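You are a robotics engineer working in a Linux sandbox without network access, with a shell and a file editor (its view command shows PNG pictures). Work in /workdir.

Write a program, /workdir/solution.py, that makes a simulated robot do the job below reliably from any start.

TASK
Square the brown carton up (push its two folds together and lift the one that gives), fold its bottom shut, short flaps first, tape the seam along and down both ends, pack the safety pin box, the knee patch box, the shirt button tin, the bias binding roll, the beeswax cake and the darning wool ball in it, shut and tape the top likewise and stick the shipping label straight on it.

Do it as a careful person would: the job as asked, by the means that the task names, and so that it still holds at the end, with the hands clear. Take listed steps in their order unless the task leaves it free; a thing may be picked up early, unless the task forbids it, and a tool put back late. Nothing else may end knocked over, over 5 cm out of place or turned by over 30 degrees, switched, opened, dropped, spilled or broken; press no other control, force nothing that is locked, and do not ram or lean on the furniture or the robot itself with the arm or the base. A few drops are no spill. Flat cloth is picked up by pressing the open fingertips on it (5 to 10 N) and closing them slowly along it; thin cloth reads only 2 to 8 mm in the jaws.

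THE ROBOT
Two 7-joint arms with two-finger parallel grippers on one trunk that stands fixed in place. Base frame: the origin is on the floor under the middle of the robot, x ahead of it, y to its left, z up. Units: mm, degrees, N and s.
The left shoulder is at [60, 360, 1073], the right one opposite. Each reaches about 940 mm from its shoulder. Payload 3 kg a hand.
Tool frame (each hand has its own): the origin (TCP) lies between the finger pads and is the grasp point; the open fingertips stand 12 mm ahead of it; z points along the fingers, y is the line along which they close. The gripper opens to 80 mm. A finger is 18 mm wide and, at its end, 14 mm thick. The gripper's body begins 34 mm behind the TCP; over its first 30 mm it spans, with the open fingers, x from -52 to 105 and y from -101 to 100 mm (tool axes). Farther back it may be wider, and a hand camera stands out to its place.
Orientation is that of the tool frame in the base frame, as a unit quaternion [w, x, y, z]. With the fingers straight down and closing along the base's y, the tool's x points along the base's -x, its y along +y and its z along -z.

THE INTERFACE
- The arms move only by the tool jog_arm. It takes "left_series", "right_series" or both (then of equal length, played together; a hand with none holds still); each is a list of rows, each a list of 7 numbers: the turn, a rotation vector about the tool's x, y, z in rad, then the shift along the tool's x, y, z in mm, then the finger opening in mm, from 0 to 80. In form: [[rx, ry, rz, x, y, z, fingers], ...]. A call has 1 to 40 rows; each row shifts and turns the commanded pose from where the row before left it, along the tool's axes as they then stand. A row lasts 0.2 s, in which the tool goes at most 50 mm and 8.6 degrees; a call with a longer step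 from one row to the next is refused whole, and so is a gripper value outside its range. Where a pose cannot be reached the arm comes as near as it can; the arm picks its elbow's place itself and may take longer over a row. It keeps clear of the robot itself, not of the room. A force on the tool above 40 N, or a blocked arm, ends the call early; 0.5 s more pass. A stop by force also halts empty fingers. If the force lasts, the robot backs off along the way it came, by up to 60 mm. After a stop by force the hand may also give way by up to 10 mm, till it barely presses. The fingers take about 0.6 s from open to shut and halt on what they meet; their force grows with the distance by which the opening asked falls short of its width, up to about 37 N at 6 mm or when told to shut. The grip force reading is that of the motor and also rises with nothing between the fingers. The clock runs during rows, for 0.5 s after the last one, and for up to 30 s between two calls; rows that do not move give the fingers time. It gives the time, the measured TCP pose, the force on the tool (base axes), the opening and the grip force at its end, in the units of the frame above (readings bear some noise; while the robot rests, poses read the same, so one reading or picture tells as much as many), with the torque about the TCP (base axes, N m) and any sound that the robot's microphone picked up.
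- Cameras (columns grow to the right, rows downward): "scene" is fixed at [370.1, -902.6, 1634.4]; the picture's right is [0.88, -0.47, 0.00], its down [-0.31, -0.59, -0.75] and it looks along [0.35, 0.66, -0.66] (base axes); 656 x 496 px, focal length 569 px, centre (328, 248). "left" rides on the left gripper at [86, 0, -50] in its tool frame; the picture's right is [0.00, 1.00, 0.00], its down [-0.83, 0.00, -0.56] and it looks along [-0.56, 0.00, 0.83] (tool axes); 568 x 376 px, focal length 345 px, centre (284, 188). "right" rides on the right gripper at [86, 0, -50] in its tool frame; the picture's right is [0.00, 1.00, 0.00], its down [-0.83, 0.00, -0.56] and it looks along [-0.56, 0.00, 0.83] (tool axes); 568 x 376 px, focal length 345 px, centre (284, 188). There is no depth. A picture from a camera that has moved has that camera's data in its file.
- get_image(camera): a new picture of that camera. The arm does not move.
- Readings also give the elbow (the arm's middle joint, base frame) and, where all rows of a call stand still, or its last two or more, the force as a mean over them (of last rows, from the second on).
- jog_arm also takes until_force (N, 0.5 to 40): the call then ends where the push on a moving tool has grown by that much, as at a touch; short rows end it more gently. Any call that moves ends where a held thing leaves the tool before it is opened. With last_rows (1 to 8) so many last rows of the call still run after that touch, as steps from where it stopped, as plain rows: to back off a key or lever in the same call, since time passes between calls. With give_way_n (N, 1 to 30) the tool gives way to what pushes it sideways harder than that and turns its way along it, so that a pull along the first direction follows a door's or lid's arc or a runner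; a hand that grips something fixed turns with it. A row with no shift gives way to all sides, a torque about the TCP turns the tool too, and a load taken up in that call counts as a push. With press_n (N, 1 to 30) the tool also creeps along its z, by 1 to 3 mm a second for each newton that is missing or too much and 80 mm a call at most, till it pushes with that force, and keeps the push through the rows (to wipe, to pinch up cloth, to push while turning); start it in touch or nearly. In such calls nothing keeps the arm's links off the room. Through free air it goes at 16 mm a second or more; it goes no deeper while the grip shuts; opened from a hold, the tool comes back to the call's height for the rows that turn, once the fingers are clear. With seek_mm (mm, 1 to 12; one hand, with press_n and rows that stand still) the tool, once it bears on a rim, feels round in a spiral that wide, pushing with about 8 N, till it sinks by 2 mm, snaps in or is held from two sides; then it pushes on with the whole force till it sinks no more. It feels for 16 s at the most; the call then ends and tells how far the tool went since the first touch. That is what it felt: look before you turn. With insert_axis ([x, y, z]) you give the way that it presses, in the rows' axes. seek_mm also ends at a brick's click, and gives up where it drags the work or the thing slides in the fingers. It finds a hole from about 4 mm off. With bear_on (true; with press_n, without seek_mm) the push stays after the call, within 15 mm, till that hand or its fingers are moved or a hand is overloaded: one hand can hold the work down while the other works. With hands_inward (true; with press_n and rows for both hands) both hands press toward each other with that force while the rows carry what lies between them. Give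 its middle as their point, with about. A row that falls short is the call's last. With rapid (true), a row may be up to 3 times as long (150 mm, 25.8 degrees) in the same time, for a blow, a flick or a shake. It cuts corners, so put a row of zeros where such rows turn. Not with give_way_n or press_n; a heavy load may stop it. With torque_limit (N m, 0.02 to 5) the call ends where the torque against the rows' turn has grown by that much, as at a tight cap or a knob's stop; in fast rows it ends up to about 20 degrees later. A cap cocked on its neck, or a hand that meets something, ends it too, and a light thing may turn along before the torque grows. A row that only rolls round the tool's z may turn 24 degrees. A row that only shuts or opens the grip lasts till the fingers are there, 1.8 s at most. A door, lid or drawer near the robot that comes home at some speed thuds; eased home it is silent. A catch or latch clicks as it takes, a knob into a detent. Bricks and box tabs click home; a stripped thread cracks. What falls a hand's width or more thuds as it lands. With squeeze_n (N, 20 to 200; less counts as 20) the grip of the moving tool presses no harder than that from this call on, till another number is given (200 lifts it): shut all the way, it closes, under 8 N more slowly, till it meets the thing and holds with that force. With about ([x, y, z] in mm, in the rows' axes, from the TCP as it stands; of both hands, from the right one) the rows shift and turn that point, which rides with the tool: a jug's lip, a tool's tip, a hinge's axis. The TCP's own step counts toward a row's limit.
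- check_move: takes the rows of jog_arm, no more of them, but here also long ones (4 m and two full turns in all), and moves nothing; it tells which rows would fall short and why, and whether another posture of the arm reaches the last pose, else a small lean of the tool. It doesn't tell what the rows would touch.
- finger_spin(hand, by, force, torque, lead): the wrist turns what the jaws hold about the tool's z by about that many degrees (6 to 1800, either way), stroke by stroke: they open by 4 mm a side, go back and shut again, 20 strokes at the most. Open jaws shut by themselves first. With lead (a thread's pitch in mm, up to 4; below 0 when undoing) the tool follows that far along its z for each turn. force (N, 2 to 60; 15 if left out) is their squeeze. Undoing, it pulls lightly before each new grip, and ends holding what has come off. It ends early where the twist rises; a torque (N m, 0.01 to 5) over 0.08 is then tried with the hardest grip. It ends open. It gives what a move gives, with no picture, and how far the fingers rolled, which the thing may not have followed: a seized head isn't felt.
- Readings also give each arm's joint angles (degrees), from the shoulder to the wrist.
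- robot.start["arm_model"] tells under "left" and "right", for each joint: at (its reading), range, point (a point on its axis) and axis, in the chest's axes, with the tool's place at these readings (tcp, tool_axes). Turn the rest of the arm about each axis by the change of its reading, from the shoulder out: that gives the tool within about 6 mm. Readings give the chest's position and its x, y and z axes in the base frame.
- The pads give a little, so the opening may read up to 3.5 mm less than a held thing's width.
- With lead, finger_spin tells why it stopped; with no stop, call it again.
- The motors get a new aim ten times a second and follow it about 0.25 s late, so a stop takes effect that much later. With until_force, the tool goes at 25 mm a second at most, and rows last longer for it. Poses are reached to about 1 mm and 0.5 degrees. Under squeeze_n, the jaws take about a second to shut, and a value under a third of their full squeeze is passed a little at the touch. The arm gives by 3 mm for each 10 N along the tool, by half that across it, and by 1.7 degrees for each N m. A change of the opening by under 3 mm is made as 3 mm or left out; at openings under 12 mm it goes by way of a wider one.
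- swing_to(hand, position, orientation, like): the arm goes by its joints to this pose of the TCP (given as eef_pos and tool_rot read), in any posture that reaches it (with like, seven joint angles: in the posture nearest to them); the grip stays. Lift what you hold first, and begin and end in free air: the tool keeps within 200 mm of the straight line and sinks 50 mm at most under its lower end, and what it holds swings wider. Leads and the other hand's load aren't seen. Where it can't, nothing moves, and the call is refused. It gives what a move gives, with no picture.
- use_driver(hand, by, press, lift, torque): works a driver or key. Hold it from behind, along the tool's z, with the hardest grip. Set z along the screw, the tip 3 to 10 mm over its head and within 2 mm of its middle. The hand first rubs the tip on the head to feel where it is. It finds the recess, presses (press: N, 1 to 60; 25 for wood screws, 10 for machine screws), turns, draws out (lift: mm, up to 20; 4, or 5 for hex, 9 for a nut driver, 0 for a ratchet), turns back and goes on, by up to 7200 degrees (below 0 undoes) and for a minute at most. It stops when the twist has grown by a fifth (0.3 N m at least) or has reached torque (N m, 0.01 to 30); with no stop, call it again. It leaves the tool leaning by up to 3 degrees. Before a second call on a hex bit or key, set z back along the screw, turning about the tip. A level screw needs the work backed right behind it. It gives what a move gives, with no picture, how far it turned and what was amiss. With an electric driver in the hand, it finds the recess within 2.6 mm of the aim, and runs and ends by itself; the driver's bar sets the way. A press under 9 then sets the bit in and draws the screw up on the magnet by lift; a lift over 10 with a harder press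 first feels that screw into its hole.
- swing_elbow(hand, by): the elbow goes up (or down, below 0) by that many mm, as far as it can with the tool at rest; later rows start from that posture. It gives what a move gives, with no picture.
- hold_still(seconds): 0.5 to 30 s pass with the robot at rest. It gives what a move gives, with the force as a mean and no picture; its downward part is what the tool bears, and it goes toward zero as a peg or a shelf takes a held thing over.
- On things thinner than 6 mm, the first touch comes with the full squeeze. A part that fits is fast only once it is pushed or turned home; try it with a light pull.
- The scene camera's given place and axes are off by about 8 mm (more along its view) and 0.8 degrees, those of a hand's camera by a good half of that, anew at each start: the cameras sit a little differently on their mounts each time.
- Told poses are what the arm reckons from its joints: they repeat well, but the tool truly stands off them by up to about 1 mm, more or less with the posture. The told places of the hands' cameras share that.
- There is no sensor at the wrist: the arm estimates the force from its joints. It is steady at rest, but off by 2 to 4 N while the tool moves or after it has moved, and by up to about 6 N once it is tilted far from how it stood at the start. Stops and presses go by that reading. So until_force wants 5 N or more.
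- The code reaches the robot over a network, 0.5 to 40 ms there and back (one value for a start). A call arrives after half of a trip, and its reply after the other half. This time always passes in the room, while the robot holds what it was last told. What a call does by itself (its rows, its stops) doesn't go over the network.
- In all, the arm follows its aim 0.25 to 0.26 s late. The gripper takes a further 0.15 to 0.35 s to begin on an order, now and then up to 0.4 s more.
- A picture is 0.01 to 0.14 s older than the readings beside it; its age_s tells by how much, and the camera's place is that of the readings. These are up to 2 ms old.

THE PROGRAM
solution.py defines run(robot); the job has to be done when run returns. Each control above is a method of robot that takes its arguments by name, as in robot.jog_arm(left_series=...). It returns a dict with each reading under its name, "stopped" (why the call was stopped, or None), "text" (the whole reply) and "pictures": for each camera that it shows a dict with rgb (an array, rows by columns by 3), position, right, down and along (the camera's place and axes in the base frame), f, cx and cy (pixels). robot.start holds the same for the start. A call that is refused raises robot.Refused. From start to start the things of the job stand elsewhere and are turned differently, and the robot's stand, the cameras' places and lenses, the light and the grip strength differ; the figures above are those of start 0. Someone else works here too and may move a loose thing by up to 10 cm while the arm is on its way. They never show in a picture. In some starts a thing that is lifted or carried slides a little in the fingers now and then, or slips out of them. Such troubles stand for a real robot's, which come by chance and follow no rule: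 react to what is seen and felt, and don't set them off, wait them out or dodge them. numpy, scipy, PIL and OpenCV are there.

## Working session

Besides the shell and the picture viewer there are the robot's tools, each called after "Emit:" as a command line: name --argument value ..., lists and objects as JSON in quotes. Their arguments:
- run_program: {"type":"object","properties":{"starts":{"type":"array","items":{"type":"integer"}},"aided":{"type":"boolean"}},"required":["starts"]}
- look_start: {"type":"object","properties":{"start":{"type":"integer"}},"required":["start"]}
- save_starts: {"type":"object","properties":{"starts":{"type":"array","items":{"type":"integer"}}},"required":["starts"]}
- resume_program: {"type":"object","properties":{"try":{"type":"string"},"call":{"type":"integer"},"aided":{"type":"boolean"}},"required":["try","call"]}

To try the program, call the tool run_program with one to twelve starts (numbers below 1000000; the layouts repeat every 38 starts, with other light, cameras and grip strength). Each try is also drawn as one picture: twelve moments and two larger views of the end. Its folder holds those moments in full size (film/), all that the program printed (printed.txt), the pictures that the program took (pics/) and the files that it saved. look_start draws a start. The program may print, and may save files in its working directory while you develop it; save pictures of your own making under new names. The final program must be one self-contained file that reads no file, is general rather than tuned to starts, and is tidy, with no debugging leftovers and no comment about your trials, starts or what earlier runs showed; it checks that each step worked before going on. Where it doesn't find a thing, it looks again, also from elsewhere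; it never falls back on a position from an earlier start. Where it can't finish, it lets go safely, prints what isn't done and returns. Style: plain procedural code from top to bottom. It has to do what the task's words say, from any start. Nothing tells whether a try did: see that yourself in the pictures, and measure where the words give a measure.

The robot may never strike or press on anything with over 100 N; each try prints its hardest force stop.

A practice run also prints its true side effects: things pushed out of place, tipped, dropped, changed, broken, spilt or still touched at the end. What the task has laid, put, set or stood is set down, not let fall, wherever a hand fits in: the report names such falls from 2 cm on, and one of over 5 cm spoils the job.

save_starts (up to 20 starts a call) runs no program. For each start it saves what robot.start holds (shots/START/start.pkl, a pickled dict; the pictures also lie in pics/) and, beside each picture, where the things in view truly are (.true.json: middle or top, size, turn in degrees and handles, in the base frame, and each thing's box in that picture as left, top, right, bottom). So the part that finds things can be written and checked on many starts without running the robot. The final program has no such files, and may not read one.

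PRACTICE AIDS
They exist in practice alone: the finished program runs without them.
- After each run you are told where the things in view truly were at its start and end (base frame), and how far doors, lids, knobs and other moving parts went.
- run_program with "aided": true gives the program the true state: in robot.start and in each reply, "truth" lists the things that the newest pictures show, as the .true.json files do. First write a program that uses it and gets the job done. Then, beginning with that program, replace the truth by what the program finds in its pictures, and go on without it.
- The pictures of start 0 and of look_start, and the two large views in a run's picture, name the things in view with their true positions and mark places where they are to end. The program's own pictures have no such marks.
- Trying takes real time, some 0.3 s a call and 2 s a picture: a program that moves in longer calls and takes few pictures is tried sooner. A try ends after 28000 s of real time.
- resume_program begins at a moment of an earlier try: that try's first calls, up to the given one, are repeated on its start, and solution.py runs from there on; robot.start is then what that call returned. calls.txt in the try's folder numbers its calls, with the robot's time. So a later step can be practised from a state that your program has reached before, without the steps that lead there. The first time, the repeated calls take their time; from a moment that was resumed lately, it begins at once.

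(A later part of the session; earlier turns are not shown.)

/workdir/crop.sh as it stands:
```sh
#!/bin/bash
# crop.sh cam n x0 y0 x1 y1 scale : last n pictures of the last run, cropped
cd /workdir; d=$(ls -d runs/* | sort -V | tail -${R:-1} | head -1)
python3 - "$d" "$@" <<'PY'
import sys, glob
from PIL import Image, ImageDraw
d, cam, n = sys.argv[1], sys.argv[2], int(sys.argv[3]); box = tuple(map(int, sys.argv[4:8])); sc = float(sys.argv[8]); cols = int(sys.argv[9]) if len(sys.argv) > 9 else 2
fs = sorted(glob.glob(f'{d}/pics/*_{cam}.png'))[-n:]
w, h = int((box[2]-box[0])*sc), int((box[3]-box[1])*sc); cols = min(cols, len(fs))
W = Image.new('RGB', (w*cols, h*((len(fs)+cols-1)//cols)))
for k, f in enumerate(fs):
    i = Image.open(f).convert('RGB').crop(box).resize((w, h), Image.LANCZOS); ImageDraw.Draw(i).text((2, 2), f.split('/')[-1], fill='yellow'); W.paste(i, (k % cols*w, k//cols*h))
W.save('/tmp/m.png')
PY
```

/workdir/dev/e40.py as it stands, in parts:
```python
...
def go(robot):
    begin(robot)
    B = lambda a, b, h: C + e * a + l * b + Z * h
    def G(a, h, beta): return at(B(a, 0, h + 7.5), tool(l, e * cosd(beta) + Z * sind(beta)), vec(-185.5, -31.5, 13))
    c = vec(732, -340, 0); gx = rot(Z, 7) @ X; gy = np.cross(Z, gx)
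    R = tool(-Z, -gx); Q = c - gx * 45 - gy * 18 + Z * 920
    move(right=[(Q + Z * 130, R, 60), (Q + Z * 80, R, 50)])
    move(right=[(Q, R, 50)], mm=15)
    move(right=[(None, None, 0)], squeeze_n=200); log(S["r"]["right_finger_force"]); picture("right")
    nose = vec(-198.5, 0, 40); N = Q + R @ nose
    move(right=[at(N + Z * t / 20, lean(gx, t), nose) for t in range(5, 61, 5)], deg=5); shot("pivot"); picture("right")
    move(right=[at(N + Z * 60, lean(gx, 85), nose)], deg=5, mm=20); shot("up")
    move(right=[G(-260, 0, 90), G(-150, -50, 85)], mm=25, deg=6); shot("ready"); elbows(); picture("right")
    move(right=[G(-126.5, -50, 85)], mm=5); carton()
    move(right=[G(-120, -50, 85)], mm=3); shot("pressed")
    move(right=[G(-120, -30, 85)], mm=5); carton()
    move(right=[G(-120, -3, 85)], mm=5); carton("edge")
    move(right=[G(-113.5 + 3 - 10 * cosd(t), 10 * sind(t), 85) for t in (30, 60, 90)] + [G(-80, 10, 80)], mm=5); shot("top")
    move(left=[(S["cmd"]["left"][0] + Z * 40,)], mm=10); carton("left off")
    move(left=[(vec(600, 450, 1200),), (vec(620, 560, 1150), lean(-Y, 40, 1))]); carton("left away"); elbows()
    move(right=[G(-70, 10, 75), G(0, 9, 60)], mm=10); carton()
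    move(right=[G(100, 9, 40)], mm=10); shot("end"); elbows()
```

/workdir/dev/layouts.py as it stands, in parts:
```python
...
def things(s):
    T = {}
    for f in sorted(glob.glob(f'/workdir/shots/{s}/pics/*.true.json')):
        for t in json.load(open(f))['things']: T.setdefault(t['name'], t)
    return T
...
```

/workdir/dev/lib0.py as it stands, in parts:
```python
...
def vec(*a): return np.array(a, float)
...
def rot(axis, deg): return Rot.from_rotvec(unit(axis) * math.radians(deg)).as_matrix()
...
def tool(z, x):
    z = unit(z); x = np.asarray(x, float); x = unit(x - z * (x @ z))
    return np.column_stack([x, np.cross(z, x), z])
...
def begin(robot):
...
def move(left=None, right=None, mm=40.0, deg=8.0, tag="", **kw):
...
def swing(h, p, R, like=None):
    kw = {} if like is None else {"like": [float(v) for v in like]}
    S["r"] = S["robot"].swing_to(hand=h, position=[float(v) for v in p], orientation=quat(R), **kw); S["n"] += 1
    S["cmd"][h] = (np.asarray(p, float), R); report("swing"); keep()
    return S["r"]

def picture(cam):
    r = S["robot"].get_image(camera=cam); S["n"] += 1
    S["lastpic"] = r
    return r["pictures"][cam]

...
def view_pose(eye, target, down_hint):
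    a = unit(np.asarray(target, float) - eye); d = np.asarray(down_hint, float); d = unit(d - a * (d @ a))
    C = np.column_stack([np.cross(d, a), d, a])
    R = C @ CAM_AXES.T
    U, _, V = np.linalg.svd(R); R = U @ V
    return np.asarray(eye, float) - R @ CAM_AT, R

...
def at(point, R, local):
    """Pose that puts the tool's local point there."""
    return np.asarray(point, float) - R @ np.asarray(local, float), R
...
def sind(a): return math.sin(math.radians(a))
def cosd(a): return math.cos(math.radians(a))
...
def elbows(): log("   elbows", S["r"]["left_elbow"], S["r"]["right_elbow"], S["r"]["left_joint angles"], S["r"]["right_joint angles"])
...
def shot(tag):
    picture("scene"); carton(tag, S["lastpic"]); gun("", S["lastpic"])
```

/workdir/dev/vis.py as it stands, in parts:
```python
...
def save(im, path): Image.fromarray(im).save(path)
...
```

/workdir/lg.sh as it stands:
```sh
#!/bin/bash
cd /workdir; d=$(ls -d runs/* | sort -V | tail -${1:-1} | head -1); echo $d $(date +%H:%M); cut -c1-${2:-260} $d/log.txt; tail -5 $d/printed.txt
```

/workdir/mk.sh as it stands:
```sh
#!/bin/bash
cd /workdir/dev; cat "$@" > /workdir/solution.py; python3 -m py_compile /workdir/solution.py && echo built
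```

Emit:
resume_program --try "052_start8" --call 236 --aided true

```text
start 8: the program ran to its end; ended at 537 s after 3 calls; force stops 1, the hardest at 40 N; side effects: kit box back top is still touched; kit box front top is still touched; picture: runs/053_start8/film.png
truly, at the start (base frame, mm): brown carton middle [655.0, 56.0, 882.0], turned -54.0 degrees; safety pin box middle [681.0, 374.0, 896.0], turned -27.0 degrees; brown carton inside top [623.0, 33.0, 958.0], turned -54.0 degrees; knee patch box middle [760.0, 327.0, 898.0], turned -35.0 degrees; shirt button tin middle [839.0, 280.0, 897.0], turned -27.0 degrees; bias binding roll middle [728.0, 453.0, 899.0], turned -35.0 degrees; beeswax cake middle [807.0, 406.0, 896.0], turned -27.0 degrees; darning wool ball middle [886.0, 359.0, 901.0], turned -35.0 degrees; shipping label middle [669.0, -505.0, 955.0], turned -89.0 degrees; brown carton back bottom flap middle [675.0, -115.0, 891.0], turned to 0.0 degrees (shut 90.0, open 0.0); brown carton front bottom flap middle [587.0, 7.0, 882.0], turned to 0.0 degrees (shut 90.0, open 0.0); brown carton left bottom flap middle [570.0, 37.0, 888.0], turned to 0.0 degrees (shut 90.0, open 0.0); brown carton back wall middle [743.0, -65.0, 891.0], turned to 178.0 degrees (shut 90.0, open 0.0); brown carton left wall middle [635.0, 84.0, 888.0], turned to 2.0 degrees (shut 90.0, open 0.0); teal tape gun middle [729.0, -338.0, 909.0], turned 7.0 degrees; brown carton back top flap middle [811.0, -16.0, 891.0], turned to 0.0 degrees (shut 90.0, open 0.0)
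truly, at the end (base frame, mm): brown carton middle [716.0, 26.0, 927.0], turned -89.0 degrees; shipping label middle [669.0, -505.0, 955.0], turned -89.0 degrees; teal tape gun middle [732.0, -340.0, 909.0], turned 7.0 degrees; brown carton front top flap middle [679.0, 25.0, 975.0], turned to 86.9 degrees (shut 90.0, open 0.0); brown carton back top flap middle [601.0, 22.0, 975.0], turned to 87.5 degrees (shut 90.0, open 0.0); brown carton back wall middle [563.0, 21.0, 928.0], turned to 90.8 degrees (shut 90.0, open 0.0); label feeder middle [694.0, -505.0, 917.0], turned -89.0 degrees; brown carton right top flap middle [641.0, -50.0, 970.0], turned to 89.6 degrees (shut 90.0, open 0.0); brown carton right wall middle [642.0, -88.0, 928.0], turned to 89.2 degrees (shut 90.0, open 0.0); order tray middle [784.0, 367.0, 887.0], turned -31.0 degrees; bag sealer plug middle [993.0, -670.0, 965.0], turned -90.0 degrees
truly, parts that move: brown carton back bottom flap turns from 90 (shut) to 0 (open) degrees: 0 at the start, 0 to 0 on the way, 0 at the end; brown carton front bottom flap turns from 90 (shut) to 0 (open) degrees: 0 at the start, 0 to 0 on the way, 0 at the end; brown carton left bottom flap turns from 90 (shut) to 0 (open) degrees: 0 at the start, 0 to 89.7 on the way, 89.7 at the end; brown carton back wall turns from 90 (shut) to 0 (open) degrees: 178 at the start, 90.8 to 178 on the way, 90.8 at the end; brown carton left wall turns from 90 (shut) to 0 (open) degrees: 2 at the start, 2 to 2 on the way, 2 at the end; brown carton back top flap turns from 90 (shut) to 0 (open) degrees: 0 at the start, 0 to 89.9 on the way, 87.5 at the end; brown carton right top flap turns from 90 (shut) to 0 (open) degrees: 88 at the start, 88 to 89.7 on the way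, 89.6 at the end; brown carton front top flap turns from 90 (shut) to 0 (open) degrees: -10.1 at the start, -10.1 to 89.6 on the way, 86.9 at the end
```

```bash
cd /workdir; ./lg.sh 1 230 | tail -62; ./crop.sh scene 6 130 100 520 400 1.3 3
```

```text
runs/053_start8 00:19
[237]  t=535 |l 641,100,987.9 e=2.6/0.3 F=0.3,1.4,6.6 g=39.8 |r 690,-364,999.5 e=0.7/0.0 F=0.0,-0.5,0.1 g=50.2
[238]  t=537 |l 642,99,990.5 e=5.2/0.3 F=-0.8,1.9,6.4 g=40.0 |r 689,-363,920.7 e=0.8/0.1 F=1.2,-0.6,-1.7 g=50.2 <stopped in row 6 (right hand): the force on the tool passed its limit at 40 N (the readings are from after the stop)>
   carton abort: [717.0, 26.0, 927.0] yaw -89.0 tilt 90 BTFk=87 BWk=91 FTF=87 LBF=90 LTF=90 RTF=90 RW=89 
```

View /tmp/m.png

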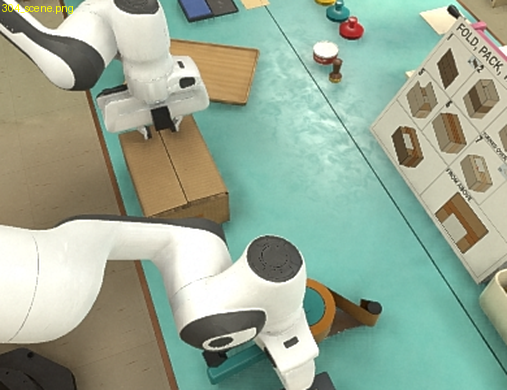

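```bash
cd /workdir; sed -i 's/+ Z \* 920$/+ Z * 923.5/; s/vec(-185.5, -31.5, 13)/vec(-185.5, -31.5, 14.5)/; s/nose = vec(-198.5, 0, 40)/nose = vec(-198.5, 0, 43.5)/' dev/e40.py; ./mk.sh lib0.py e40.py; python3 - <<'PYEOF'
import sys; sys.path.insert(0,'/workdir/dev')
from layouts import *
for s in (0,8,3): print([ (n, t['centre'], t['size'], t['yaw']) for n,t in things(s).items() if 'label' in n])
PYEOF
```

```text
built
[('shipping label', [648.0, -592.0, 955.0], [76.0, 114.0, 0.0], -83.0)]
[('shipping label', [669.0, -505.0, 955.0], [76.0, 114.0, 0.0], -89.0)]
[('shipping label', [722.0, -508.0, 955.0], [76.0, 114.0, 0.0], -102.0)]
```

Emit:
resume_program --try "052_start8" --call 236 --aided true

```text
start 8: the program ran to its end; ended at 540 s after 6 calls; force stops 1, the hardest at 61 N; side effects: kit box back top is still touched; kit box front top is still touched; kit gun is still touched; picture: runs/054_start8/film.png
truly, at the start (base frame, mm): brown carton middle [655.0, 56.0, 882.0], turned -54.0 degrees; safety pin box middle [681.0, 374.0, 896.0], turned -27.0 degrees; brown carton inside top [623.0, 33.0, 958.0], turned -54.0 degrees; knee patch box middle [760.0, 327.0, 898.0], turned -35.0 degrees; shirt button tin middle [839.0, 280.0, 897.0], turned -27.0 degrees; bias binding roll middle [728.0, 453.0, 899.0], turned -35.0 degrees; beeswax cake middle [807.0, 406.0, 896.0], turned -27.0 degrees; darning wool ball middle [886.0, 359.0, 901.0], turned -35.0 degrees; shipping label middle [669.0, -505.0, 955.0], turned -89.0 degrees; brown carton back bottom flap middle [675.0, -115.0, 891.0], turned to 0.0 degrees (shut 90.0, open 0.0); brown carton front bottom flap middle [587.0, 7.0, 882.0], turned to 0.0 degrees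 (shut 90.0, open 0.0); brown carton left bottom flap middle [570.0, 37.0, 888.0], turned to 0.0 degrees (shut 90.0, open 0.0); brown carton back wall middle [743.0, -65.0, 891.0], turned to 178.0 degrees (shut 90.0, open 0.0); brown carton left wall middle [635.0, 84.0, 888.0], turned to 2.0 degrees (shut 90.0, open 0.0); teal tape gun middle [729.0, -338.0, 909.0], turned 7.0 degrees; brown carton back top flap middle [811.0, -16.0, 891.0], turned to 0.0 degrees (shut 90.0, open 0.0)
truly, at the end (base frame, mm): brown carton middle [717.0, 26.0, 927.0], turned -89.0 degrees; bias binding roll middle [676.0, 25.0, 945.0], turned -42.0 degrees; darning wool ball middle [603.0, 23.0, 946.0], turned 145.0 degrees; shipping label middle [669.0, -505.0, 955.0], turned -89.0 degrees; brown carton left top flap middle [639.0, 97.0, 970.0], turned to 89.6 degrees (shut 90.0, open 0.0); brown carton left wall middle [637.0, 135.0, 928.0], turned to 89.2 degrees (shut 90.0, open 0.0); teal tape gun middle [736.0, -342.0, 911.0], turned 8.0 degrees; brown carton front top flap middle [679.0, 25.0, 975.0], turned to 87.4 degrees (shut 90.0, open 0.0); brown carton back top flap middle [601.0, 22.0, 975.0], turned to 88.0 degrees (shut 90.0, open 0.0); brown carton back wall middle [563.0, 21.0, 928.0], turned to 90.8 degrees (shut 90.0, open 0.0); label feeder middle [694.0, -505.0, 917.0], turned -89.0 degrees; brown carton right top flap middle [641.0, -50.0, 970.0], turned to 89.6 degrees (shut 90.0, open 0.0); brown carton right bottom flap middle [640.0, -50.0, 886.0], turned to 89.7 degrees (shut 90.0, open 0.0); brown carton right wall middle [642.0, -88.0, 928.0], turned to 89.2 degrees (shut 90.0, open 0.0); order tray middle [784.0, 367.0, 887.0], turned -31.0 degrees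; bag sealer plug middle [993.0, -670.0, 965.0], turned -90.0 degrees
truly, parts that move: brown carton back bottom flap turns from 90 (shut) to 0 (open) degrees: 0 at the start, 0 to 0 on the way, 0 at the end; brown carton front bottom flap turns from 90 (shut) to 0 (open) degrees: 0 at the start, 0 to 0 on the way, 0 at the end; brown carton left bottom flap turns from 90 (shut) to 0 (open) degrees: 0 at the start, 0 to 89.7 on the way, 89.7 at the end; brown carton back wall turns from 90 (shut) to 0 (open) degrees: 178 at the start, 90.8 to 178 on the way, 90.8 at the end; brown carton left wall turns from 90 (shut) to 0 (open) degrees: 2 at the start, 2 to 89.2 on the way, 89.2 at the end; brown carton back top flap turns from 90 (shut) to 0 (open) degrees: 0 at the start, 0 to 90 on the way, 88 at the end; brown carton left top flap turns from 90 (shut) to 0 (open) degrees: 89.6 at the start, 89.6 to 89.7 on the way, 89.6 at the end; brown carton front top flap turns from 90 (shut) to 0 (open) degrees: 88.3 at the start, 87.4 to 89.7 on the way, 87.4 at the end
```

```bash
cd /workdir; ./lg.sh 1 230 | tail -62; ./crop.sh scene 6 130 100 520 400 1.3 3
```

```text
runs/054_start8 00:21
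[237]  t=535 |l 641,100,987.9 e=2.6/0.3 F=0.3,1.5,6.5 g=39.8 |r 690,-364,1002.7 e=1.0/0.2 F=0.0,-0.6,0.0 g=50.2
[238]  t=537 |l 641,100,987.9 e=2.6/0.3 F=-0.5,1.5,6.9 g=39.8 |r 690,-364,922.4 e=1.4/0.2 F=-0.1,-0.5,-2.2 g=50.2
[239]  t=538 |l 641,100,987.9 e=2.6/0.3 F=-0.3,1.9,6.4 g=39.8 |r 690,-364,922.4 e=1.3/0.2 F=-1.1,0.5,-1.5 g=22.0
31.9
[241]  t=540 |l 641,100,990.0 e=4.6/0.4 F=0.3,2.8,5.7 g=40.0 |r 692,-365,921.5 e=197.7/53.5 F=0.2,2.3,1.5 g=22.0 <stopped in row 3 (right hand): the force on the tool passed its limit at 61 N (the readings are from after the stop)
   carton abort: [716.0, 26.0, 928.0] yaw -89.0 tilt 90 BTFk=88 BWk=91 FTF=87 LBF=90 LTF=90 LW=89 RBF=90 RTF=90 RW=89 
```

View /tmp/m.png

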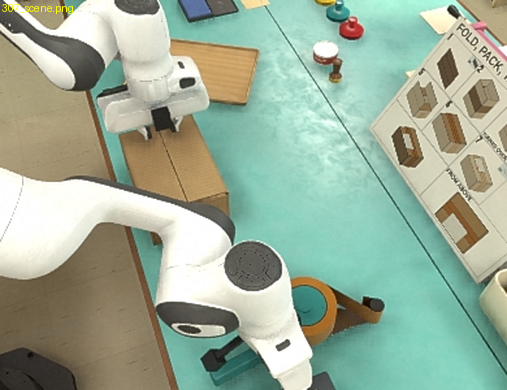

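```bash
cd /workdir; python3 - <<'PYEOF'
s = open('dev/e40.py').read()
i = s.index("    nose = "); j = s.index("    move(right=[G(-260, 0, 90)")
s = s[:i] + '''    move(right=[(Q + Z * 100, R)], mm=25); shot("lifted"); picture("right")
    R1 = rot(gx, 45) @ R
    move(right=[(Q + Z * 200, R1), G(-480, 180, 0)], deg=8); shot("upright"); picture("right"); elbows()
    move(right=[G(-300, 80, 60)], deg=8)
''' + s[j:].replace("G(-260, 0, 90), ", "G(-200, 0, 85), ")
open('dev/e40.py','w').write(s)
PYEOF
./mk.sh lib0.py e40.py
```

```text
built
```

Emit:
resume_program --try "052_start8" --call 236 --aided true

```text
start 8: the program ran to its end; ended at 582 s after 27 calls; force stops 0; side effects: kit gun is still touched; picture: runs/055_start8/film.png
truly, at the start (base frame, mm): brown carton middle [655.0, 56.0, 882.0], turned -54.0 degrees; safety pin box middle [681.0, 374.0, 896.0], turned -27.0 degrees; brown carton inside top [623.0, 33.0, 958.0], turned -54.0 degrees; knee patch box middle [760.0, 327.0, 898.0], turned -35.0 degrees; shirt button tin middle [839.0, 280.0, 897.0], turned -27.0 degrees; bias binding roll middle [728.0, 453.0, 899.0], turned -35.0 degrees; beeswax cake middle [807.0, 406.0, 896.0], turned -27.0 degrees; darning wool ball middle [886.0, 359.0, 901.0], turned -35.0 degrees; shipping label middle [669.0, -505.0, 955.0], turned -89.0 degrees; brown carton back bottom flap middle [675.0, -115.0, 891.0], turned to 0.0 degrees (shut 90.0, open 0.0); brown carton front bottom flap middle [587.0, 7.0, 882.0], turned to 0.0 degrees (shut 90.0, open 0.0); brown carton left bottom flap middle [570.0, 37.0, 888.0], turned to 0.0 degrees (shut 90.0, open 0.0); brown carton back wall middle [743.0, -65.0, 891.0], turned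 to 178.0 degrees (shut 90.0, open 0.0); brown carton left wall middle [635.0, 84.0, 888.0], turned to 2.0 degrees (shut 90.0, open 0.0); teal tape gun middle [729.0, -338.0, 909.0], turned 7.0 degrees; brown carton back top flap middle [811.0, -16.0, 891.0], turned to 0.0 degrees (shut 90.0, open 0.0)
truly, at the end (base frame, mm): brown carton middle [716.0, 26.0, 928.0], turned -89.0 degrees; bias binding roll middle [676.0, 25.0, 946.0], turned -42.0 degrees; darning wool ball middle [603.0, 24.0, 946.0], turned 145.0 degrees; shipping label middle [669.0, -505.0, 955.0], turned -89.0 degrees; teal tape gun middle [639.0, 201.0, 1116.0], turned -89.0 degrees; brown carton left top flap middle [639.0, 98.0, 970.0], turned to 89.7 degrees (shut 90.0, open 0.0); brown carton left wall middle [637.0, 136.0, 928.0], turned to 89.1 degrees (shut 90.0, open 0.0); gummed tape dispenser lever middle [755.0, 772.0, 1066.0], turned to -0.0 degrees (shut 0.0, open 65.0); rubber stamp middle [720.0, 610.0, 919.0], turned -90.0 degrees; repair ticket middle [620.0, 610.0, 881.0], turned -90.0 degrees; brown carton back top flap middle [601.0, 22.0, 974.0], turned to 90.0 degrees (shut 90.0, open 0.0); brown carton front top flap middle [678.0, 26.0, 973.0], turned to 90.0 degrees (shut 90.0, open 0.0); brown carton back wall middle [563.0, 21.0, 928.0], turned to 90.9 degrees (shut 90.0, open 0.0); order tray middle [784.0, 367.0, 887.0], turned -31.0 degrees; brown carton right top flap middle [640.0, -50.0, 970.0], turned to 89.7 degrees (shut 90.0, open 0.0); ink pad middle [900.0, 610.0, 888.0], turned -90.0 degrees
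truly, parts that move: brown carton back bottom flap turns from 90 (shut) to 0 (open) degrees: 0 at the start, 0 to 0 on the way, 0 at the end; brown carton front bottom flap turns from 90 (shut) to 0 (open) degrees: 0 at the start, 0 to 0 on the way, 0 at the end; brown carton left bottom flap turns from 90 (shut) to 0 (open) degrees: 0 at the start, 0 to 89.7 on the way, 89.7 at the end; brown carton back wall turns from 90 (shut) to 0 (open) degrees: 178 at the start, 90.8 to 178 on the way, 90.9 at the end; brown carton left wall turns from 90 (shut) to 0 (open) degrees: 2 at the start, 2 to 89.2 on the way, 89.1 at the end; brown carton back top flap turns from 90 (shut) to 0 (open) degrees: 0 at the start, 0 to 90 on the way, 90 at the end; brown carton left top flap turns from 90 (shut) to 0 (open) degrees: 89.6 at the start, 89.6 to 89.7 on the way, 89.7 at the end; brown carton front top flap turns from 90 (shut) to 0 (open) degrees: 88.3 at the start, 88.3 to 90 on the way, 90 at the end
```

```bash
cd /workdir; ./lg.sh 1 230 | tail -62; ./crop.sh right 4 0 0 568 376 0.66 4; cp /tmp/m.png /tmp/a.png; ./crop.sh scene 6 130 100 520 400 1.3 3; python3 -c "
from PIL import Image
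a=Image.open('/tmp/a.png'); b=Image.open('/tmp/m.png'); W=Image.new('RGB',(max(a.width,b.width),a.height+b.height)); W.paste(a,(0,0)); W.paste(b,(0,a.height)); W.save('/tmp/m.png')"
```

```text
runs/055_start8 00:24
[237]  t=535 |l 641,100,987.9 e=2.6/0.3 F=0.3,1.5,6.5 g=39.8 |r 690,-364,1002.7 e=1.0/0.2 F=0.0,-0.6,0.0 g=50.2
[238]  t=537 |l 641,100,987.9 e=2.6/0.3 F=-1.2,1.8,7.7 g=39.8 |r 689,-364,923.1 e=0.9/0.2 F=0.0,-0.5,-2.4 g=50.2
[239]  t=538 |l 641,100,987.9 e=2.6/0.3 F=-0.5,2.2,6.6 g=39.8 |r 690,-364,922.9 e=1.0/0.2 F=-0.1,0.4,-2.7 g=22.0
31.9
[241]  t=540 |l 641,100,987.8 e=2.5/0.4 F=-0.1,1.9,5.6 g=39.8 |r 689,-364,1022.6 e=1.3/0.7 F=0.7,0.0,-7.0 g=22.0
   carton lifted: [716.0, 26.0, 927.0] yaw -89.0 tilt 90 BTFk=90 BWk=91 FTF=90 LTF=90 LW=89 RBF=90 RTF=90 RW=89 
   gun  [('teal tape gun', {'centre': [732.0, -341.0, 1008.0], 'yaw': 7.0, 'tilt': 1})]
[244]  t=550 |l 641,99,987.9 e=2.6/0.3 F=1.2,-0.9,6.3 g=40.0 |r 640,-284,1179.4 e=1.8/0.3 F=1.5,1.6,-6.8 g=22.0
[245]  t=552 |l 641,99,987.9 e=2.6/0.3 F=1.3,0.4,6.2 g=40.0 |r 630,-270,1190.0 e=1.4/0.2 F=1.9,0.3,-7.6 g=22.0
   carton upright: [716.0, 26.0, 928.0] yaw -89.0 tilt 90 BTFk=90 BWk=91 FTF=90 LTF=90 LW=89 RBF=90 RTF=90 RW=89 
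   gun  [('teal tape gun', {'centre': [645.0, -316.0, 1206.0], 'yaw': -89.0, 'tilt': 90})]
   elbows [268.0, 375.2, 1324.3] [85.1, -495.1, 1370.0] [-22.4, 29.2, 52.2, 104.6, -24.0, 57.4, -50.7] [-109.7, 29.9, 123.1, 138.6, -156.3, 40.9, -133.9]
[248]  t=554 |l 641,99,987.9 e=2.6/0.3 F=1.0,0.4,6.3 g=40.0 |r 629,-210,1234.9 e=1.1/0.2 F=1.9,1.2,-6.4 g=22.0
[249]  t=556 |l 641,99,987.9 e=2.6/0.3 F=1.2,-0.7,6.7 g=40.0 |r 628,-141,1115.2 e=1.7/0.3 F=2.3,0.3,-6.3 g=22.0
   carton ready: [716.0, 26.0, 928.0] yaw -89.0 tilt 90 BTFk=90 BWk=91 FTF=90 LTF=90 LW=89 RBF=90 RTF=90 RW=89 
   gun  [('teal tape gun', {'centre': [642.0, -161.0, 1071.0], 'yaw': -91.0, 'tilt': 90})]
   elbows [268.0, 375.2, 1324.3] [214.9, -514.1, 1316.0] [-22.4, 29.2, 52.2, 104.6, -24.0, 57.4, -50.7] [-66.8, 41.8, 97.6, 139.8, -153.9, 68.0, -61.8]
[252]  t=558 |l 642,99,987.8 e=2.7/0.3 F=0.4,0.8,5.9 g=40.0 |r 628,-118,1115.6 e=2.3/0.4 F=1.6,-2.1,-7.9 g=22.0
   carton : [717.0, 26.0, 927.0] yaw -89.0 tilt 90 BTFk=90 BWk=91 FTF=90 LTF=90 LW=89 RBF=90 RTF=90 RW=89 
[253]  t=559 |l 642,100,987.8 e=2.6/0.3 F=0.2,1.6,6.5 g=40.0 |r 629,-112,1116.2 e=2.6/1.5 F=2.0,-5.7,-7.9 g=22.0 <heard: rip>
   carton pressed: [717.0, 26.0, 927.0] yaw -89.0 tilt 90 BTFk=90 BWk=91 FTF=90 LTF=90 LW=89 RBF=90 RTF=90 RW=89 
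   gun  [('teal tape gun', {'centre': [643.0, -135.0, 1072.0], 'yaw': -91.0, 'tilt': 90})]
[255]  t=560 |l 642,100,987.8 e=2.6/0.4 F=0.1,2.5,6.5 g=40.0 |r 629,-112,1135.9 e=2.1/1.5 F=1.0,-5.3,-7.7 g=22.0 <heard: snap, rip>
   carton : [716.0, 26.0, 927.0] yaw -89.0 tilt 90 BTFk=90 BWk=91 FTF=90 LTF=90 LW=89 RBF=90 RTF=90 RW=89 
[256]  t=562 |l 642,100,987.8 e=2.6/0.4 F=0.5,2.2,6.2 g=40.0 |r 628,-112,1163.2 e=2.1/1.3 F=1.4,-4.0,-5.6 g=22.0 <heard: rip>
   carton edge: [716.0, 26.0, 927.0] yaw -89.0 tilt 90 BTFk=90 BWk=91 FTF=90 LTF=90 LW=89 RBF=90 RTF=90 RW=89 
[257]  t=566 |l 641,100,987.6 e=2.3/0.4 F=0.1,2.4,6.4 g=40.0 |r 628,-53,1178.2 e=1.7/0.2 F=2.3,1.3,0.9 g=22.0 <heard: rip, rip>
   carton top: [716.0, 26.0, 928.0] yaw -89.0 tilt 90 BTFk=90 BWk=91 FTF=90 LTF=90 LW=89 RBF=90 RTF=90 RW=89 
   gun  [('teal tape gun', {'centre': [641.0, -78.0, 1135.0], 'yaw': -90.0, 'tilt': 90})]
[259]  t=567 |l 641,100,1024.9 e=0.6/0.4 F=-0.2,1.4,-1.0 g=40.2 |r 627,-54,1178.2 e=1.5/0.3 F=2.3,1.1,0.1 g=22.0
   carton left off: [716.0, 26.0, 928.0] yaw -89.0 tilt 90 BTFk=90 BWk=91 FTF=90 LTF=90 LW=89 RBF=90 RTF=90 RW=89 
[260]  t=575 |l 619,560,1148.5 e=1.9/0.5 F=1.2,1.9,-0.1 g=40.2 |r 628,-53,1178.1 e=1.5/0.3 F=1.8,-0.2,0.1 g=22.0
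   carton left away: [716.0, 26.0, 928.0] yaw -89.0 tilt 90 BTFk=90 BWk=91 FTF=90 LTF=90 LW=89 RBF=90 RTF=90 RW=89 
   elbows [188.0, 489.1, 1343.8] [232.8, -459.2, 1332.0] [-60.6, 20.9, 35.9, 86.6, 23.7, 94.1, 63.8] [-54.0, 37.3, 98.7, 129.8, -142.1, 70.2, -72.0]
[261]  t=578 |l 618,560,1149.4 e=1.9/0.4 F=1.3,2.2,0.0 g=40.2 |r 626,90,1166.0 e=2.2/0.4 F=0.8,0.2,0.4 g=22.0 <heard: rip, rip>
   carton : [716.0, 26.0, 928.0] yaw -89.0 tilt 90 BTFk=90 BWk=91 FTF=90 LTF=90 LW=89 RBF=90 RTF=90 RW=89 
[262]  t=582 |l 618,560,1149.3 e=1.8/0.4 F=1.7,2.6,0.3 g=40.2 |r 625,247,1131.3 e=2.1/0.5 F=1.9,0.9,-1.4 g=22.0 <heard: rip, rip, rip>
   carton end: [716.0, 26.0, 928.0] yaw -89.0 tilt 90 BTFk=90 BWk=91 FTF=90 LTF=90 LW=89 RTF=90 
   gun  [('teal tape gun', {'centre': [639.0, 201.0, 1116.0], 'yaw': -89.0, 'tilt': 90})]
   elbows [188.0, 487.9, 1345.0] [305.0, -209.0, 1227.1] [-60.6, 20.8, 35.8, 86.7, 23.7, 94.1, 63.6] [17.1, 53.7, 60.2, 82.0, -140.2, 81.7, -122.0]
```

View /tmp/m.png

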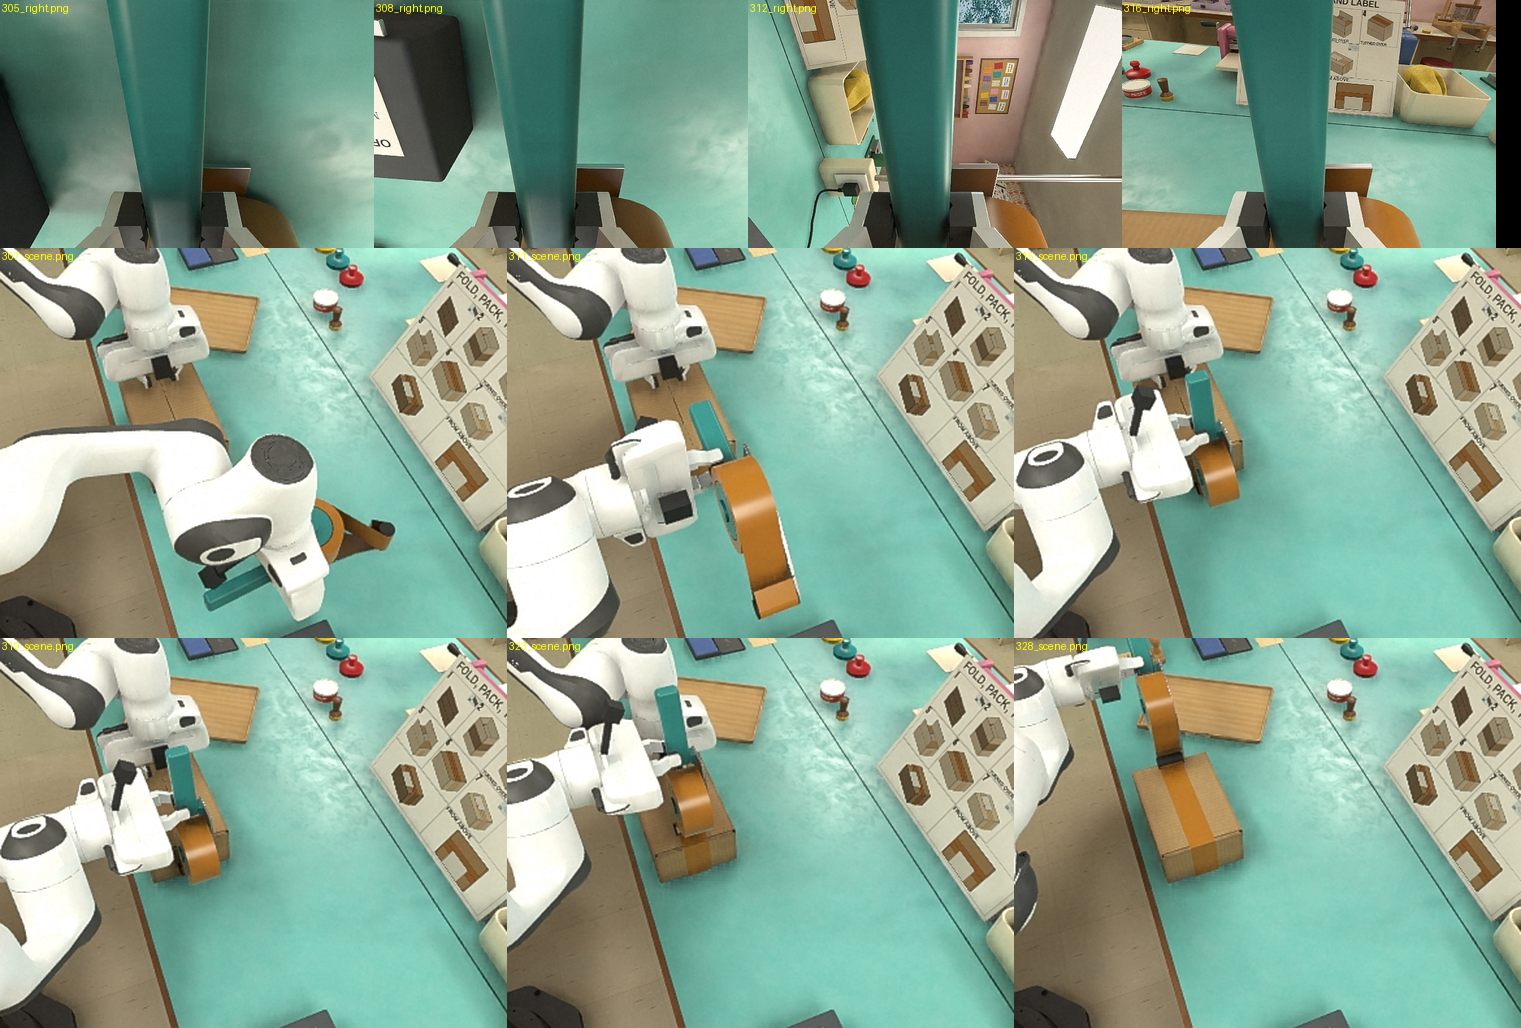

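```bash
cd /workdir; cat > dev/e41.py <<'PYEOF'
RESUME = ("055_start8", 249)
C = vec(640, 25, 971.5); e = rot(Z, .7) @ Y; l = rot(Z, .7) @ X
def go(robot):
    begin(robot)
    B = lambda a, b, h: C + e * a + l * b + Z * h
    def G(a, h, beta): return at(B(a, 0, h + 7.5), tool(l, e * cosd(beta) + Z * sind(beta)), vec(-185.5, -31.5, 14.5))
    move(right=[G(-131, -50, 85)], mm=5)
    for a in (-128, -126, -124, -122, -120): move(right=[G(a, -50, 85)], mm=3)
    for h in (-48, -45, -42, -39, -36, -33, -30, -20): move(right=[G(-120, h, 85)], mm=5)
    swing("left", *view_pose(vec(760, 200, 1150), vec(640, 0, 950), -Z)) if False else None
PYEOF
./mk.sh lib0.py e41.py
```

```text
built
```

Emit:
resume_program --try "055_start8" --call 249 --aided true

```text
start 8: the program ran to its end; ended at 568 s after 14 calls; force stops 0; side effects: kit box back top is still touched; kit box front top is still touched; kit gun is still touched; picture: runs/056_start8/film.png
truly, at the start (base frame, mm): brown carton middle [655.0, 56.0, 882.0], turned -54.0 degrees; safety pin box middle [681.0, 374.0, 896.0], turned -27.0 degrees; brown carton inside top [623.0, 33.0, 958.0], turned -54.0 degrees; knee patch box middle [760.0, 327.0, 898.0], turned -35.0 degrees; shirt button tin middle [839.0, 280.0, 897.0], turned -27.0 degrees; bias binding roll middle [728.0, 453.0, 899.0], turned -35.0 degrees; beeswax cake middle [807.0, 406.0, 896.0], turned -27.0 degrees; darning wool ball middle [886.0, 359.0, 901.0], turned -35.0 degrees; shipping label middle [669.0, -505.0, 955.0], turned -89.0 degrees; brown carton back bottom flap middle [675.0, -115.0, 891.0], turned to 0.0 degrees (shut 90.0, open 0.0); brown carton front bottom flap middle [587.0, 7.0,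 882.0], turned to 0.0 degrees (shut 90.0, open 0.0); brown carton left bottom flap middle [570.0, 37.0, 888.0], turned to 0.0 degrees (shut 90.0, open 0.0); brown carton back wall middle [743.0, -65.0, 891.0], turned to 178.0 degrees (shut 90.0, open 0.0); brown carton left wall middle [635.0, 84.0, 888.0], turned to 2.0 degrees (shut 90.0, open 0.0); teal tape gun middle [729.0, -338.0, 909.0], turned 7.0 degrees; brown carton back top flap middle [811.0, -16.0, 891.0], turned to 0.0 degrees (shut 90.0, open 0.0)
truly, at the end (base frame, mm): brown carton middle [716.0, 26.0, 927.0], turned -89.0 degrees; bias binding roll middle [676.0, 25.0, 945.0], turned -42.0 degrees; darning wool ball middle [603.0, 24.0, 946.0], turned 145.0 degrees; shipping label middle [669.0, -505.0, 955.0], turned -89.0 degrees; brown carton left top flap middle [639.0, 97.0, 970.0], turned to 89.7 degrees (shut 90.0, open 0.0); brown carton left wall middle [638.0, 136.0, 928.0], turned to 89.2 degrees (shut 90.0, open 0.0); teal tape gun middle [642.0, -135.0, 1102.0], turned -90.0 degrees; brown carton front top flap middle [679.0, 25.0, 973.0], turned to 89.7 degrees (shut 90.0, open 0.0); brown carton back top flap middle [601.0, 22.0, 974.0], turned to 90.0 degrees (shut 90.0, open 0.0); brown carton back wall middle [563.0, 21.0, 928.0], turned to 90.8 degrees (shut 90.0, open 0.0); brown carton right top flap middle [641.0, -50.0, 970.0], turned to 89.7 degrees (shut 90.0, open 0.0); brown carton right bottom flap middle [640.0, -50.0, 886.0], turned to 89.7 degrees (shut 90.0, open 0.0); brown carton right wall middle [642.0, -88.0, 928.0], turned to 89.2 degrees (shut 90.0, open 0.0); order tray middle [784.0, 367.0, 887.0], turned -31.0 degrees
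truly, parts that move: brown carton back bottom flap turns from 90 (shut) to 0 (open) degrees: 0 at the start, 0 to 0 on the way, 0 at the end; brown carton front bottom flap turns from 90 (shut) to 0 (open) degrees: 0 at the start, 0 to 0 on the way, 0 at the end; brown carton left bottom flap turns from 90 (shut) to 0 (open) degrees: 0 at the start, 0 to 89.7 on the way, 89.7 at the end; brown carton back wall turns from 90 (shut) to 0 (open) degrees: 178 at the start, 90.8 to 178 on the way, 90.8 at the end; brown carton left wall turns from 90 (shut) to 0 (open) degrees: 2 at the start, 2 to 89.2 on the way, 89.2 at the end; brown carton back top flap turns from 90 (shut) to 0 (open) degrees: 0 at the start, 0 to 90 on the way, 90 at the end; brown carton left top flap turns from 90 (shut) to 0 (open) degrees: 89.6 at the start, 89.6 to 89.7 on the way, 89.7 at the end; brown carton front top flap turns from 90 (shut) to 0 (open) degrees: 88.3 at the start, 88.3 to 89.7 on the way, 89.7 at the end
```

```bash
cd /workdir; ./lg.sh 1 230 | tail -62 | cut -c1-12,65-230; python3 - <<'PYEOF'
from PIL import Image
import glob
W = Image.new('RGB', (1500, 500))
fs = sorted(glob.glob('/workdir/runs/055*/pics/*_scene.png'))
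W.paste(Image.open(fs[-1]).convert('RGB').crop((230, 230, 330, 300)).resize((700, 490), Image.LANCZOS), (0, 0))
W.paste(Image.open(sorted(glob.glob('/workdir/runs/052*/pics/*_scene.png'))[-1]).convert('RGB').crop((230, 230, 330, 300)).resize((700, 490), Image.LANCZOS), (750, 0))
W.save('/tmp/m.png')
PYEOF
```

```text
runs/056_sta
[250]  t=55828,-122,1116.1 e=1.2/0.3 F=1.5,-0.1,-7.9 g=22.0
[251]  t=55929,-119,1115.7 e=2.1/0.3 F=2.4,-0.9,-8.1 g=22.0
[252]  t=55928,-118,1115.7 e=2.0/0.6 F=2.1,-1.7,-6.8 g=22.0
[253]  t=56029,-116,1116.2 e=2.2/1.2 F=1.3,-3.4,-7.6 g=22.0
[254]  t=56128,-114,1115.7 e=2.6/1.4 F=1.5,-3.9,-7.9 g=22.0 <heard: rip>
[255]  t=562629,-113,1116.0 e=3.1/1.6 F=1.6,-4.3,-7.8 g=22.0
[256]  t=562628,-113,1118.1 e=2.6/1.6 F=1.5,-4.0,-7.7 g=22.0
[257]  t=563628,-112,1120.9 e=2.5/1.6 F=1.7,-3.3,-7.8 g=22.0 <heard: snap, rip>
[258]  t=564629,-113,1124.1 e=2.9/1.4 F=1.8,-3.7,-7.8 g=22.0
[259]  t=564628,-113,1127.2 e=2.6/1.4 F=1.3,-4.4,-8.0 g=22.0 <heard: rip>
[260]  t=565629,-113,1129.9 e=2.9/1.4 F=1.3,-3.9,-7.3 g=22.0
[261]  t=566629,-112,1133.4 e=2.2/1.6 F=1.8,-3.8,-6.9 g=22.0
[262]  t=567628,-112,1135.8 e=2.3/1.5 F=0.6,-3.5,-7.3 g=22.0
[263]  t=568628,-112,1146.3 e=2.5/1.4 F=1.9,-4.7,-6.9 g=22.0 <heard: rip>
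```

View /tmp/m.png

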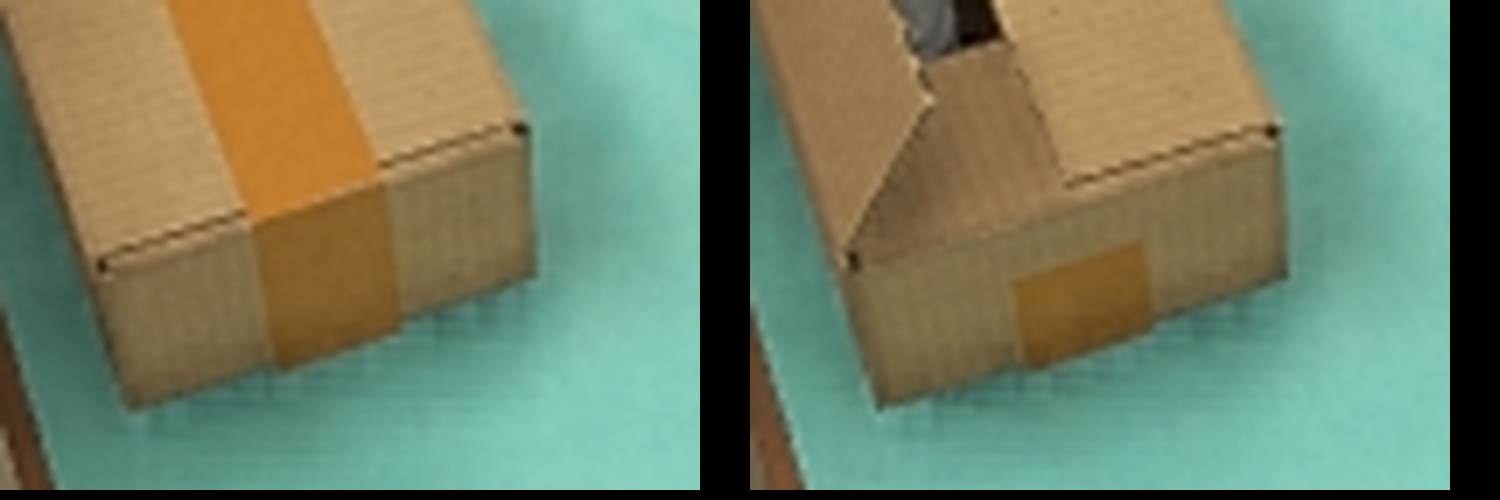

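```bash
cd /workdir; cat > dev/e41.py <<'PYEOF'
RESUME = ("055_start8", 249)
C = vec(640, 25, 971.5); e = rot(Z, .7) @ Y; l = rot(Z, .7) @ X
def go(robot):
    begin(robot)
    B = lambda a, b, h: C + e * a + l * b + Z * h
    def G(a, h, beta): return at(B(a, 0, h + 7.5), tool(l, e * cosd(beta) + Z * sind(beta)), vec(-185.5, -31.5, 14.5))
    move(right=[G(-145, -50, 105), G(-131, -50, 105)], mm=5)
    for a in (-128, -126, -124, -122, -120): move(right=[G(a, -50, 105)], mm=3)
    for h in (-48, -45, -42, -39, -36, -33, -30, -20): move(right=[G(-120, h, 105)], mm=5)
PYEOF
./mk.sh lib0.py e41.py
```

```text
built
```

Emit:
resume_program --try "055_start8" --call 249 --aided true

```text
start 8: the program ran to its end; ended at 570 s after 14 calls; force stops 0; side effects: kit box back top is still touched; kit box front top is still touched; kit gun is still touched; picture: runs/057_start8/film.png
truly, at the start (base frame, mm): brown carton middle [655.0, 56.0, 882.0], turned -54.0 degrees; safety pin box middle [681.0, 374.0, 896.0], turned -27.0 degrees; brown carton inside top [623.0, 33.0, 958.0], turned -54.0 degrees; knee patch box middle [760.0, 327.0, 898.0], turned -35.0 degrees; shirt button tin middle [839.0, 280.0, 897.0], turned -27.0 degrees; bias binding roll middle [728.0, 453.0, 899.0], turned -35.0 degrees; beeswax cake middle [807.0, 406.0, 896.0], turned -27.0 degrees; darning wool ball middle [886.0, 359.0, 901.0], turned -35.0 degrees; shipping label middle [669.0, -505.0, 955.0], turned -89.0 degrees; brown carton back bottom flap middle [675.0, -115.0, 891.0], turned to 0.0 degrees (shut 90.0, open 0.0); brown carton front bottom flap middle [587.0, 7.0, 882.0], turned to 0.0 degrees (shut 90.0, open 0.0); brown carton left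 bottom flap middle [570.0, 37.0, 888.0], turned to 0.0 degrees (shut 90.0, open 0.0); brown carton back wall middle [743.0, -65.0, 891.0], turned to 178.0 degrees (shut 90.0, open 0.0); brown carton left wall middle [635.0, 84.0, 888.0], turned to 2.0 degrees (shut 90.0, open 0.0); teal tape gun middle [729.0, -338.0, 909.0], turned 7.0 degrees; brown carton back top flap middle [811.0, -16.0, 891.0], turned to 0.0 degrees (shut 90.0, open 0.0)
truly, at the end (base frame, mm): brown carton middle [716.0, 26.0, 927.0], turned -89.0 degrees; shipping label middle [669.0, -505.0, 955.0], turned -89.0 degrees; brown carton left top flap middle [639.0, 97.0, 970.0], turned to 89.7 degrees (shut 90.0, open 0.0); brown carton left wall middle [638.0, 136.0, 928.0], turned to 89.2 degrees (shut 90.0, open 0.0); teal tape gun middle [643.0, -182.0, 1080.0], turned 91.0 degrees; brown carton front top flap middle [679.0, 25.0, 973.0], turned to 89.7 degrees (shut 90.0, open 0.0); brown carton back top flap middle [601.0, 22.0, 974.0], turned to 90.0 degrees (shut 90.0, open 0.0); brown carton back wall middle [563.0, 21.0, 928.0], turned to 90.8 degrees (shut 90.0, open 0.0); brown carton right wall middle [641.0, -88.0, 928.0], turned to 89.2 degrees (shut 90.0, open 0.0); order tray middle [784.0, 367.0, 887.0], turned -31.0 degrees; label feeder middle [694.0, -505.0, 917.0], turned -89.0 degrees
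truly, parts that move: brown carton back bottom flap turns from 90 (shut) to 0 (open) degrees: 0 at the start, 0 to 0 on the way, 0 at the end; brown carton front bottom flap turns from 90 (shut) to 0 (open) degrees: 0 at the start, 0 to 0 on the way, 0 at the end; brown carton left bottom flap turns from 90 (shut) to 0 (open) degrees: 0 at the start, 0 to 0 on the way, 0 at the end; brown carton back wall turns from 90 (shut) to 0 (open) degrees: 178 at the start, 90.8 to 178 on the way, 90.8 at the end; brown carton left wall turns from 90 (shut) to 0 (open) degrees: 2 at the start, 2 to 89.2 on the way, 89.2 at the end; brown carton back top flap turns from 90 (shut) to 0 (open) degrees: 0 at the start, 0 to 90 on the way, 90 at the end; brown carton left top flap turns from 90 (shut) to 0 (open) degrees: 89.7 at the start, 89.7 to 89.7 on the way, 89.7 at the end; brown carton front top flap turns from 90 (shut) to 0 (open) degrees: 89.7 at the start, 89.7 to 89.7 on the way, 89.7 at the end
```

```bash
cd /workdir; ./lg.sh 1 230 | tail -62 | cut -c1-12,65-230; grep -h heard runs/02[4-9]*/log.txt runs/03[0-4]*/log.txt | sed 's/|l.*|r/|r/' | cut -c1-150
```

```text
runs/057_sta
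[250]  t=56029,-185,1098.6 e=2.1/0.2 F=0.4,-0.5,-7.8 g=22.0
[251]  t=56129,-183,1099.2 e=1.9/0.4 F=0.8,-1.2,-7.8 g=22.0
[252]  t=56230,-181,1099.0 e=2.5/0.8 F=1.0,-3.6,-7.4 g=22.0 <heard: rip>
[253]  t=56230,-180,1099.3 e=3.0/1.2 F=1.7,-4.1,-7.3 g=22.0
[254]  t=563629,-179,1099.6 e=3.4/1.3 F=1.6,-5.1,-7.2 g=22.0
[255]  t=564630,-177,1099.3 e=3.6/1.3 F=2.5,-4.9,-7.8 g=22.0
[256]  t=564630,-177,1101.2 e=3.9/1.3 F=1.5,-4.9,-7.1 g=22.0
[257]  t=565630,-177,1104.7 e=3.6/1.3 F=1.6,-4.4,-8.2 g=22.0 <heard: snap, rip>
[258]  t=566630,-176,1107.4 e=3.2/1.3 F=1.7,-4.0,-7.3 g=22.2
[259]  t=567629,-177,1110.4 e=3.3/1.2 F=1.2,-4.0,-7.2 g=22.2
[260]  t=568630,-176,1113.0 e=3.2/1.3 F=1.6,-4.3,-7.5 g=22.2 <heard: rip>
[261]  t=568630,-176,1116.1 e=3.4/1.3 F=1.4,-4.7,-7.2 g=22.2
[262]  t=569629,-176,1119.0 e=3.2/1.0 F=1.1,-4.2,-8.0 g=22.2
[263]  t=570629,-176,1129.2 e=2.9/1.2 F=1.2,-4.8,-6.5 g=22.2
[82]  t=154 |r 615,94,1248.5 e=0.9/1.0 F=0.3,-0.7,2.3 g=22.5 <heard: rip, rip>
[83]  t=158 |r 608,254,1210.5 e=2.5/0.6 F=1.3,0.2,-1.7 g=22.5 <heard: rip, rip, rip>
[100]  t=178 |r 608,250,1197.5 e=2.7/0.4 F=1.1,0.8,-6.6 g=22.0 <heard: snap>
[85]  t=160 |r 605,312,1122.4 e=3.5/0.9 F=0.7,0.7,-3.5 g=22.2 <heard: rip, rip>
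[85]  t=160 |r 605,308,1139.9 e=2.4/0.5 F=-0.2,0.8,-1.7 g=22.2 <heard: rip>
[85]  t=160 |r 604,321,1123.2 e=2.8/0.7 F=0.2,0.7,-3.1 g=22.2 <heard: rip>
[85]  t=160 |r 604,321,1123.2 e=2.8/0.7 F=0.2,0.7,-3.1 g=22.2 <heard: rip>
[98]  t=184 |r 602,354,1120.2 e=3.5/0.2 F=0.5,0.0,-5.6 g=22.0 <heard: snap>
[95]  t=182 |r 604,300,1174.4 e=3.8/1.0 F=0.3,5.6,-6.7 g=22.2 <heard: rip>
[100]  t=185 |r 604,290,1173.5 e=4.4/1.1 F=0.4,6.0,-5.8 g=23.5 <heard: rip>
[101]  t=187 |r 604,290,1151.5 e=3.8/1.0 F=-0.4,5.4,-5.2 g=23.5 <heard: rip>
[105]  t=191 |r 607,251,1163.5 e=2.8/0.6 F=1.0,5.6,-6.5 g=23.5 <heard: snap>
```

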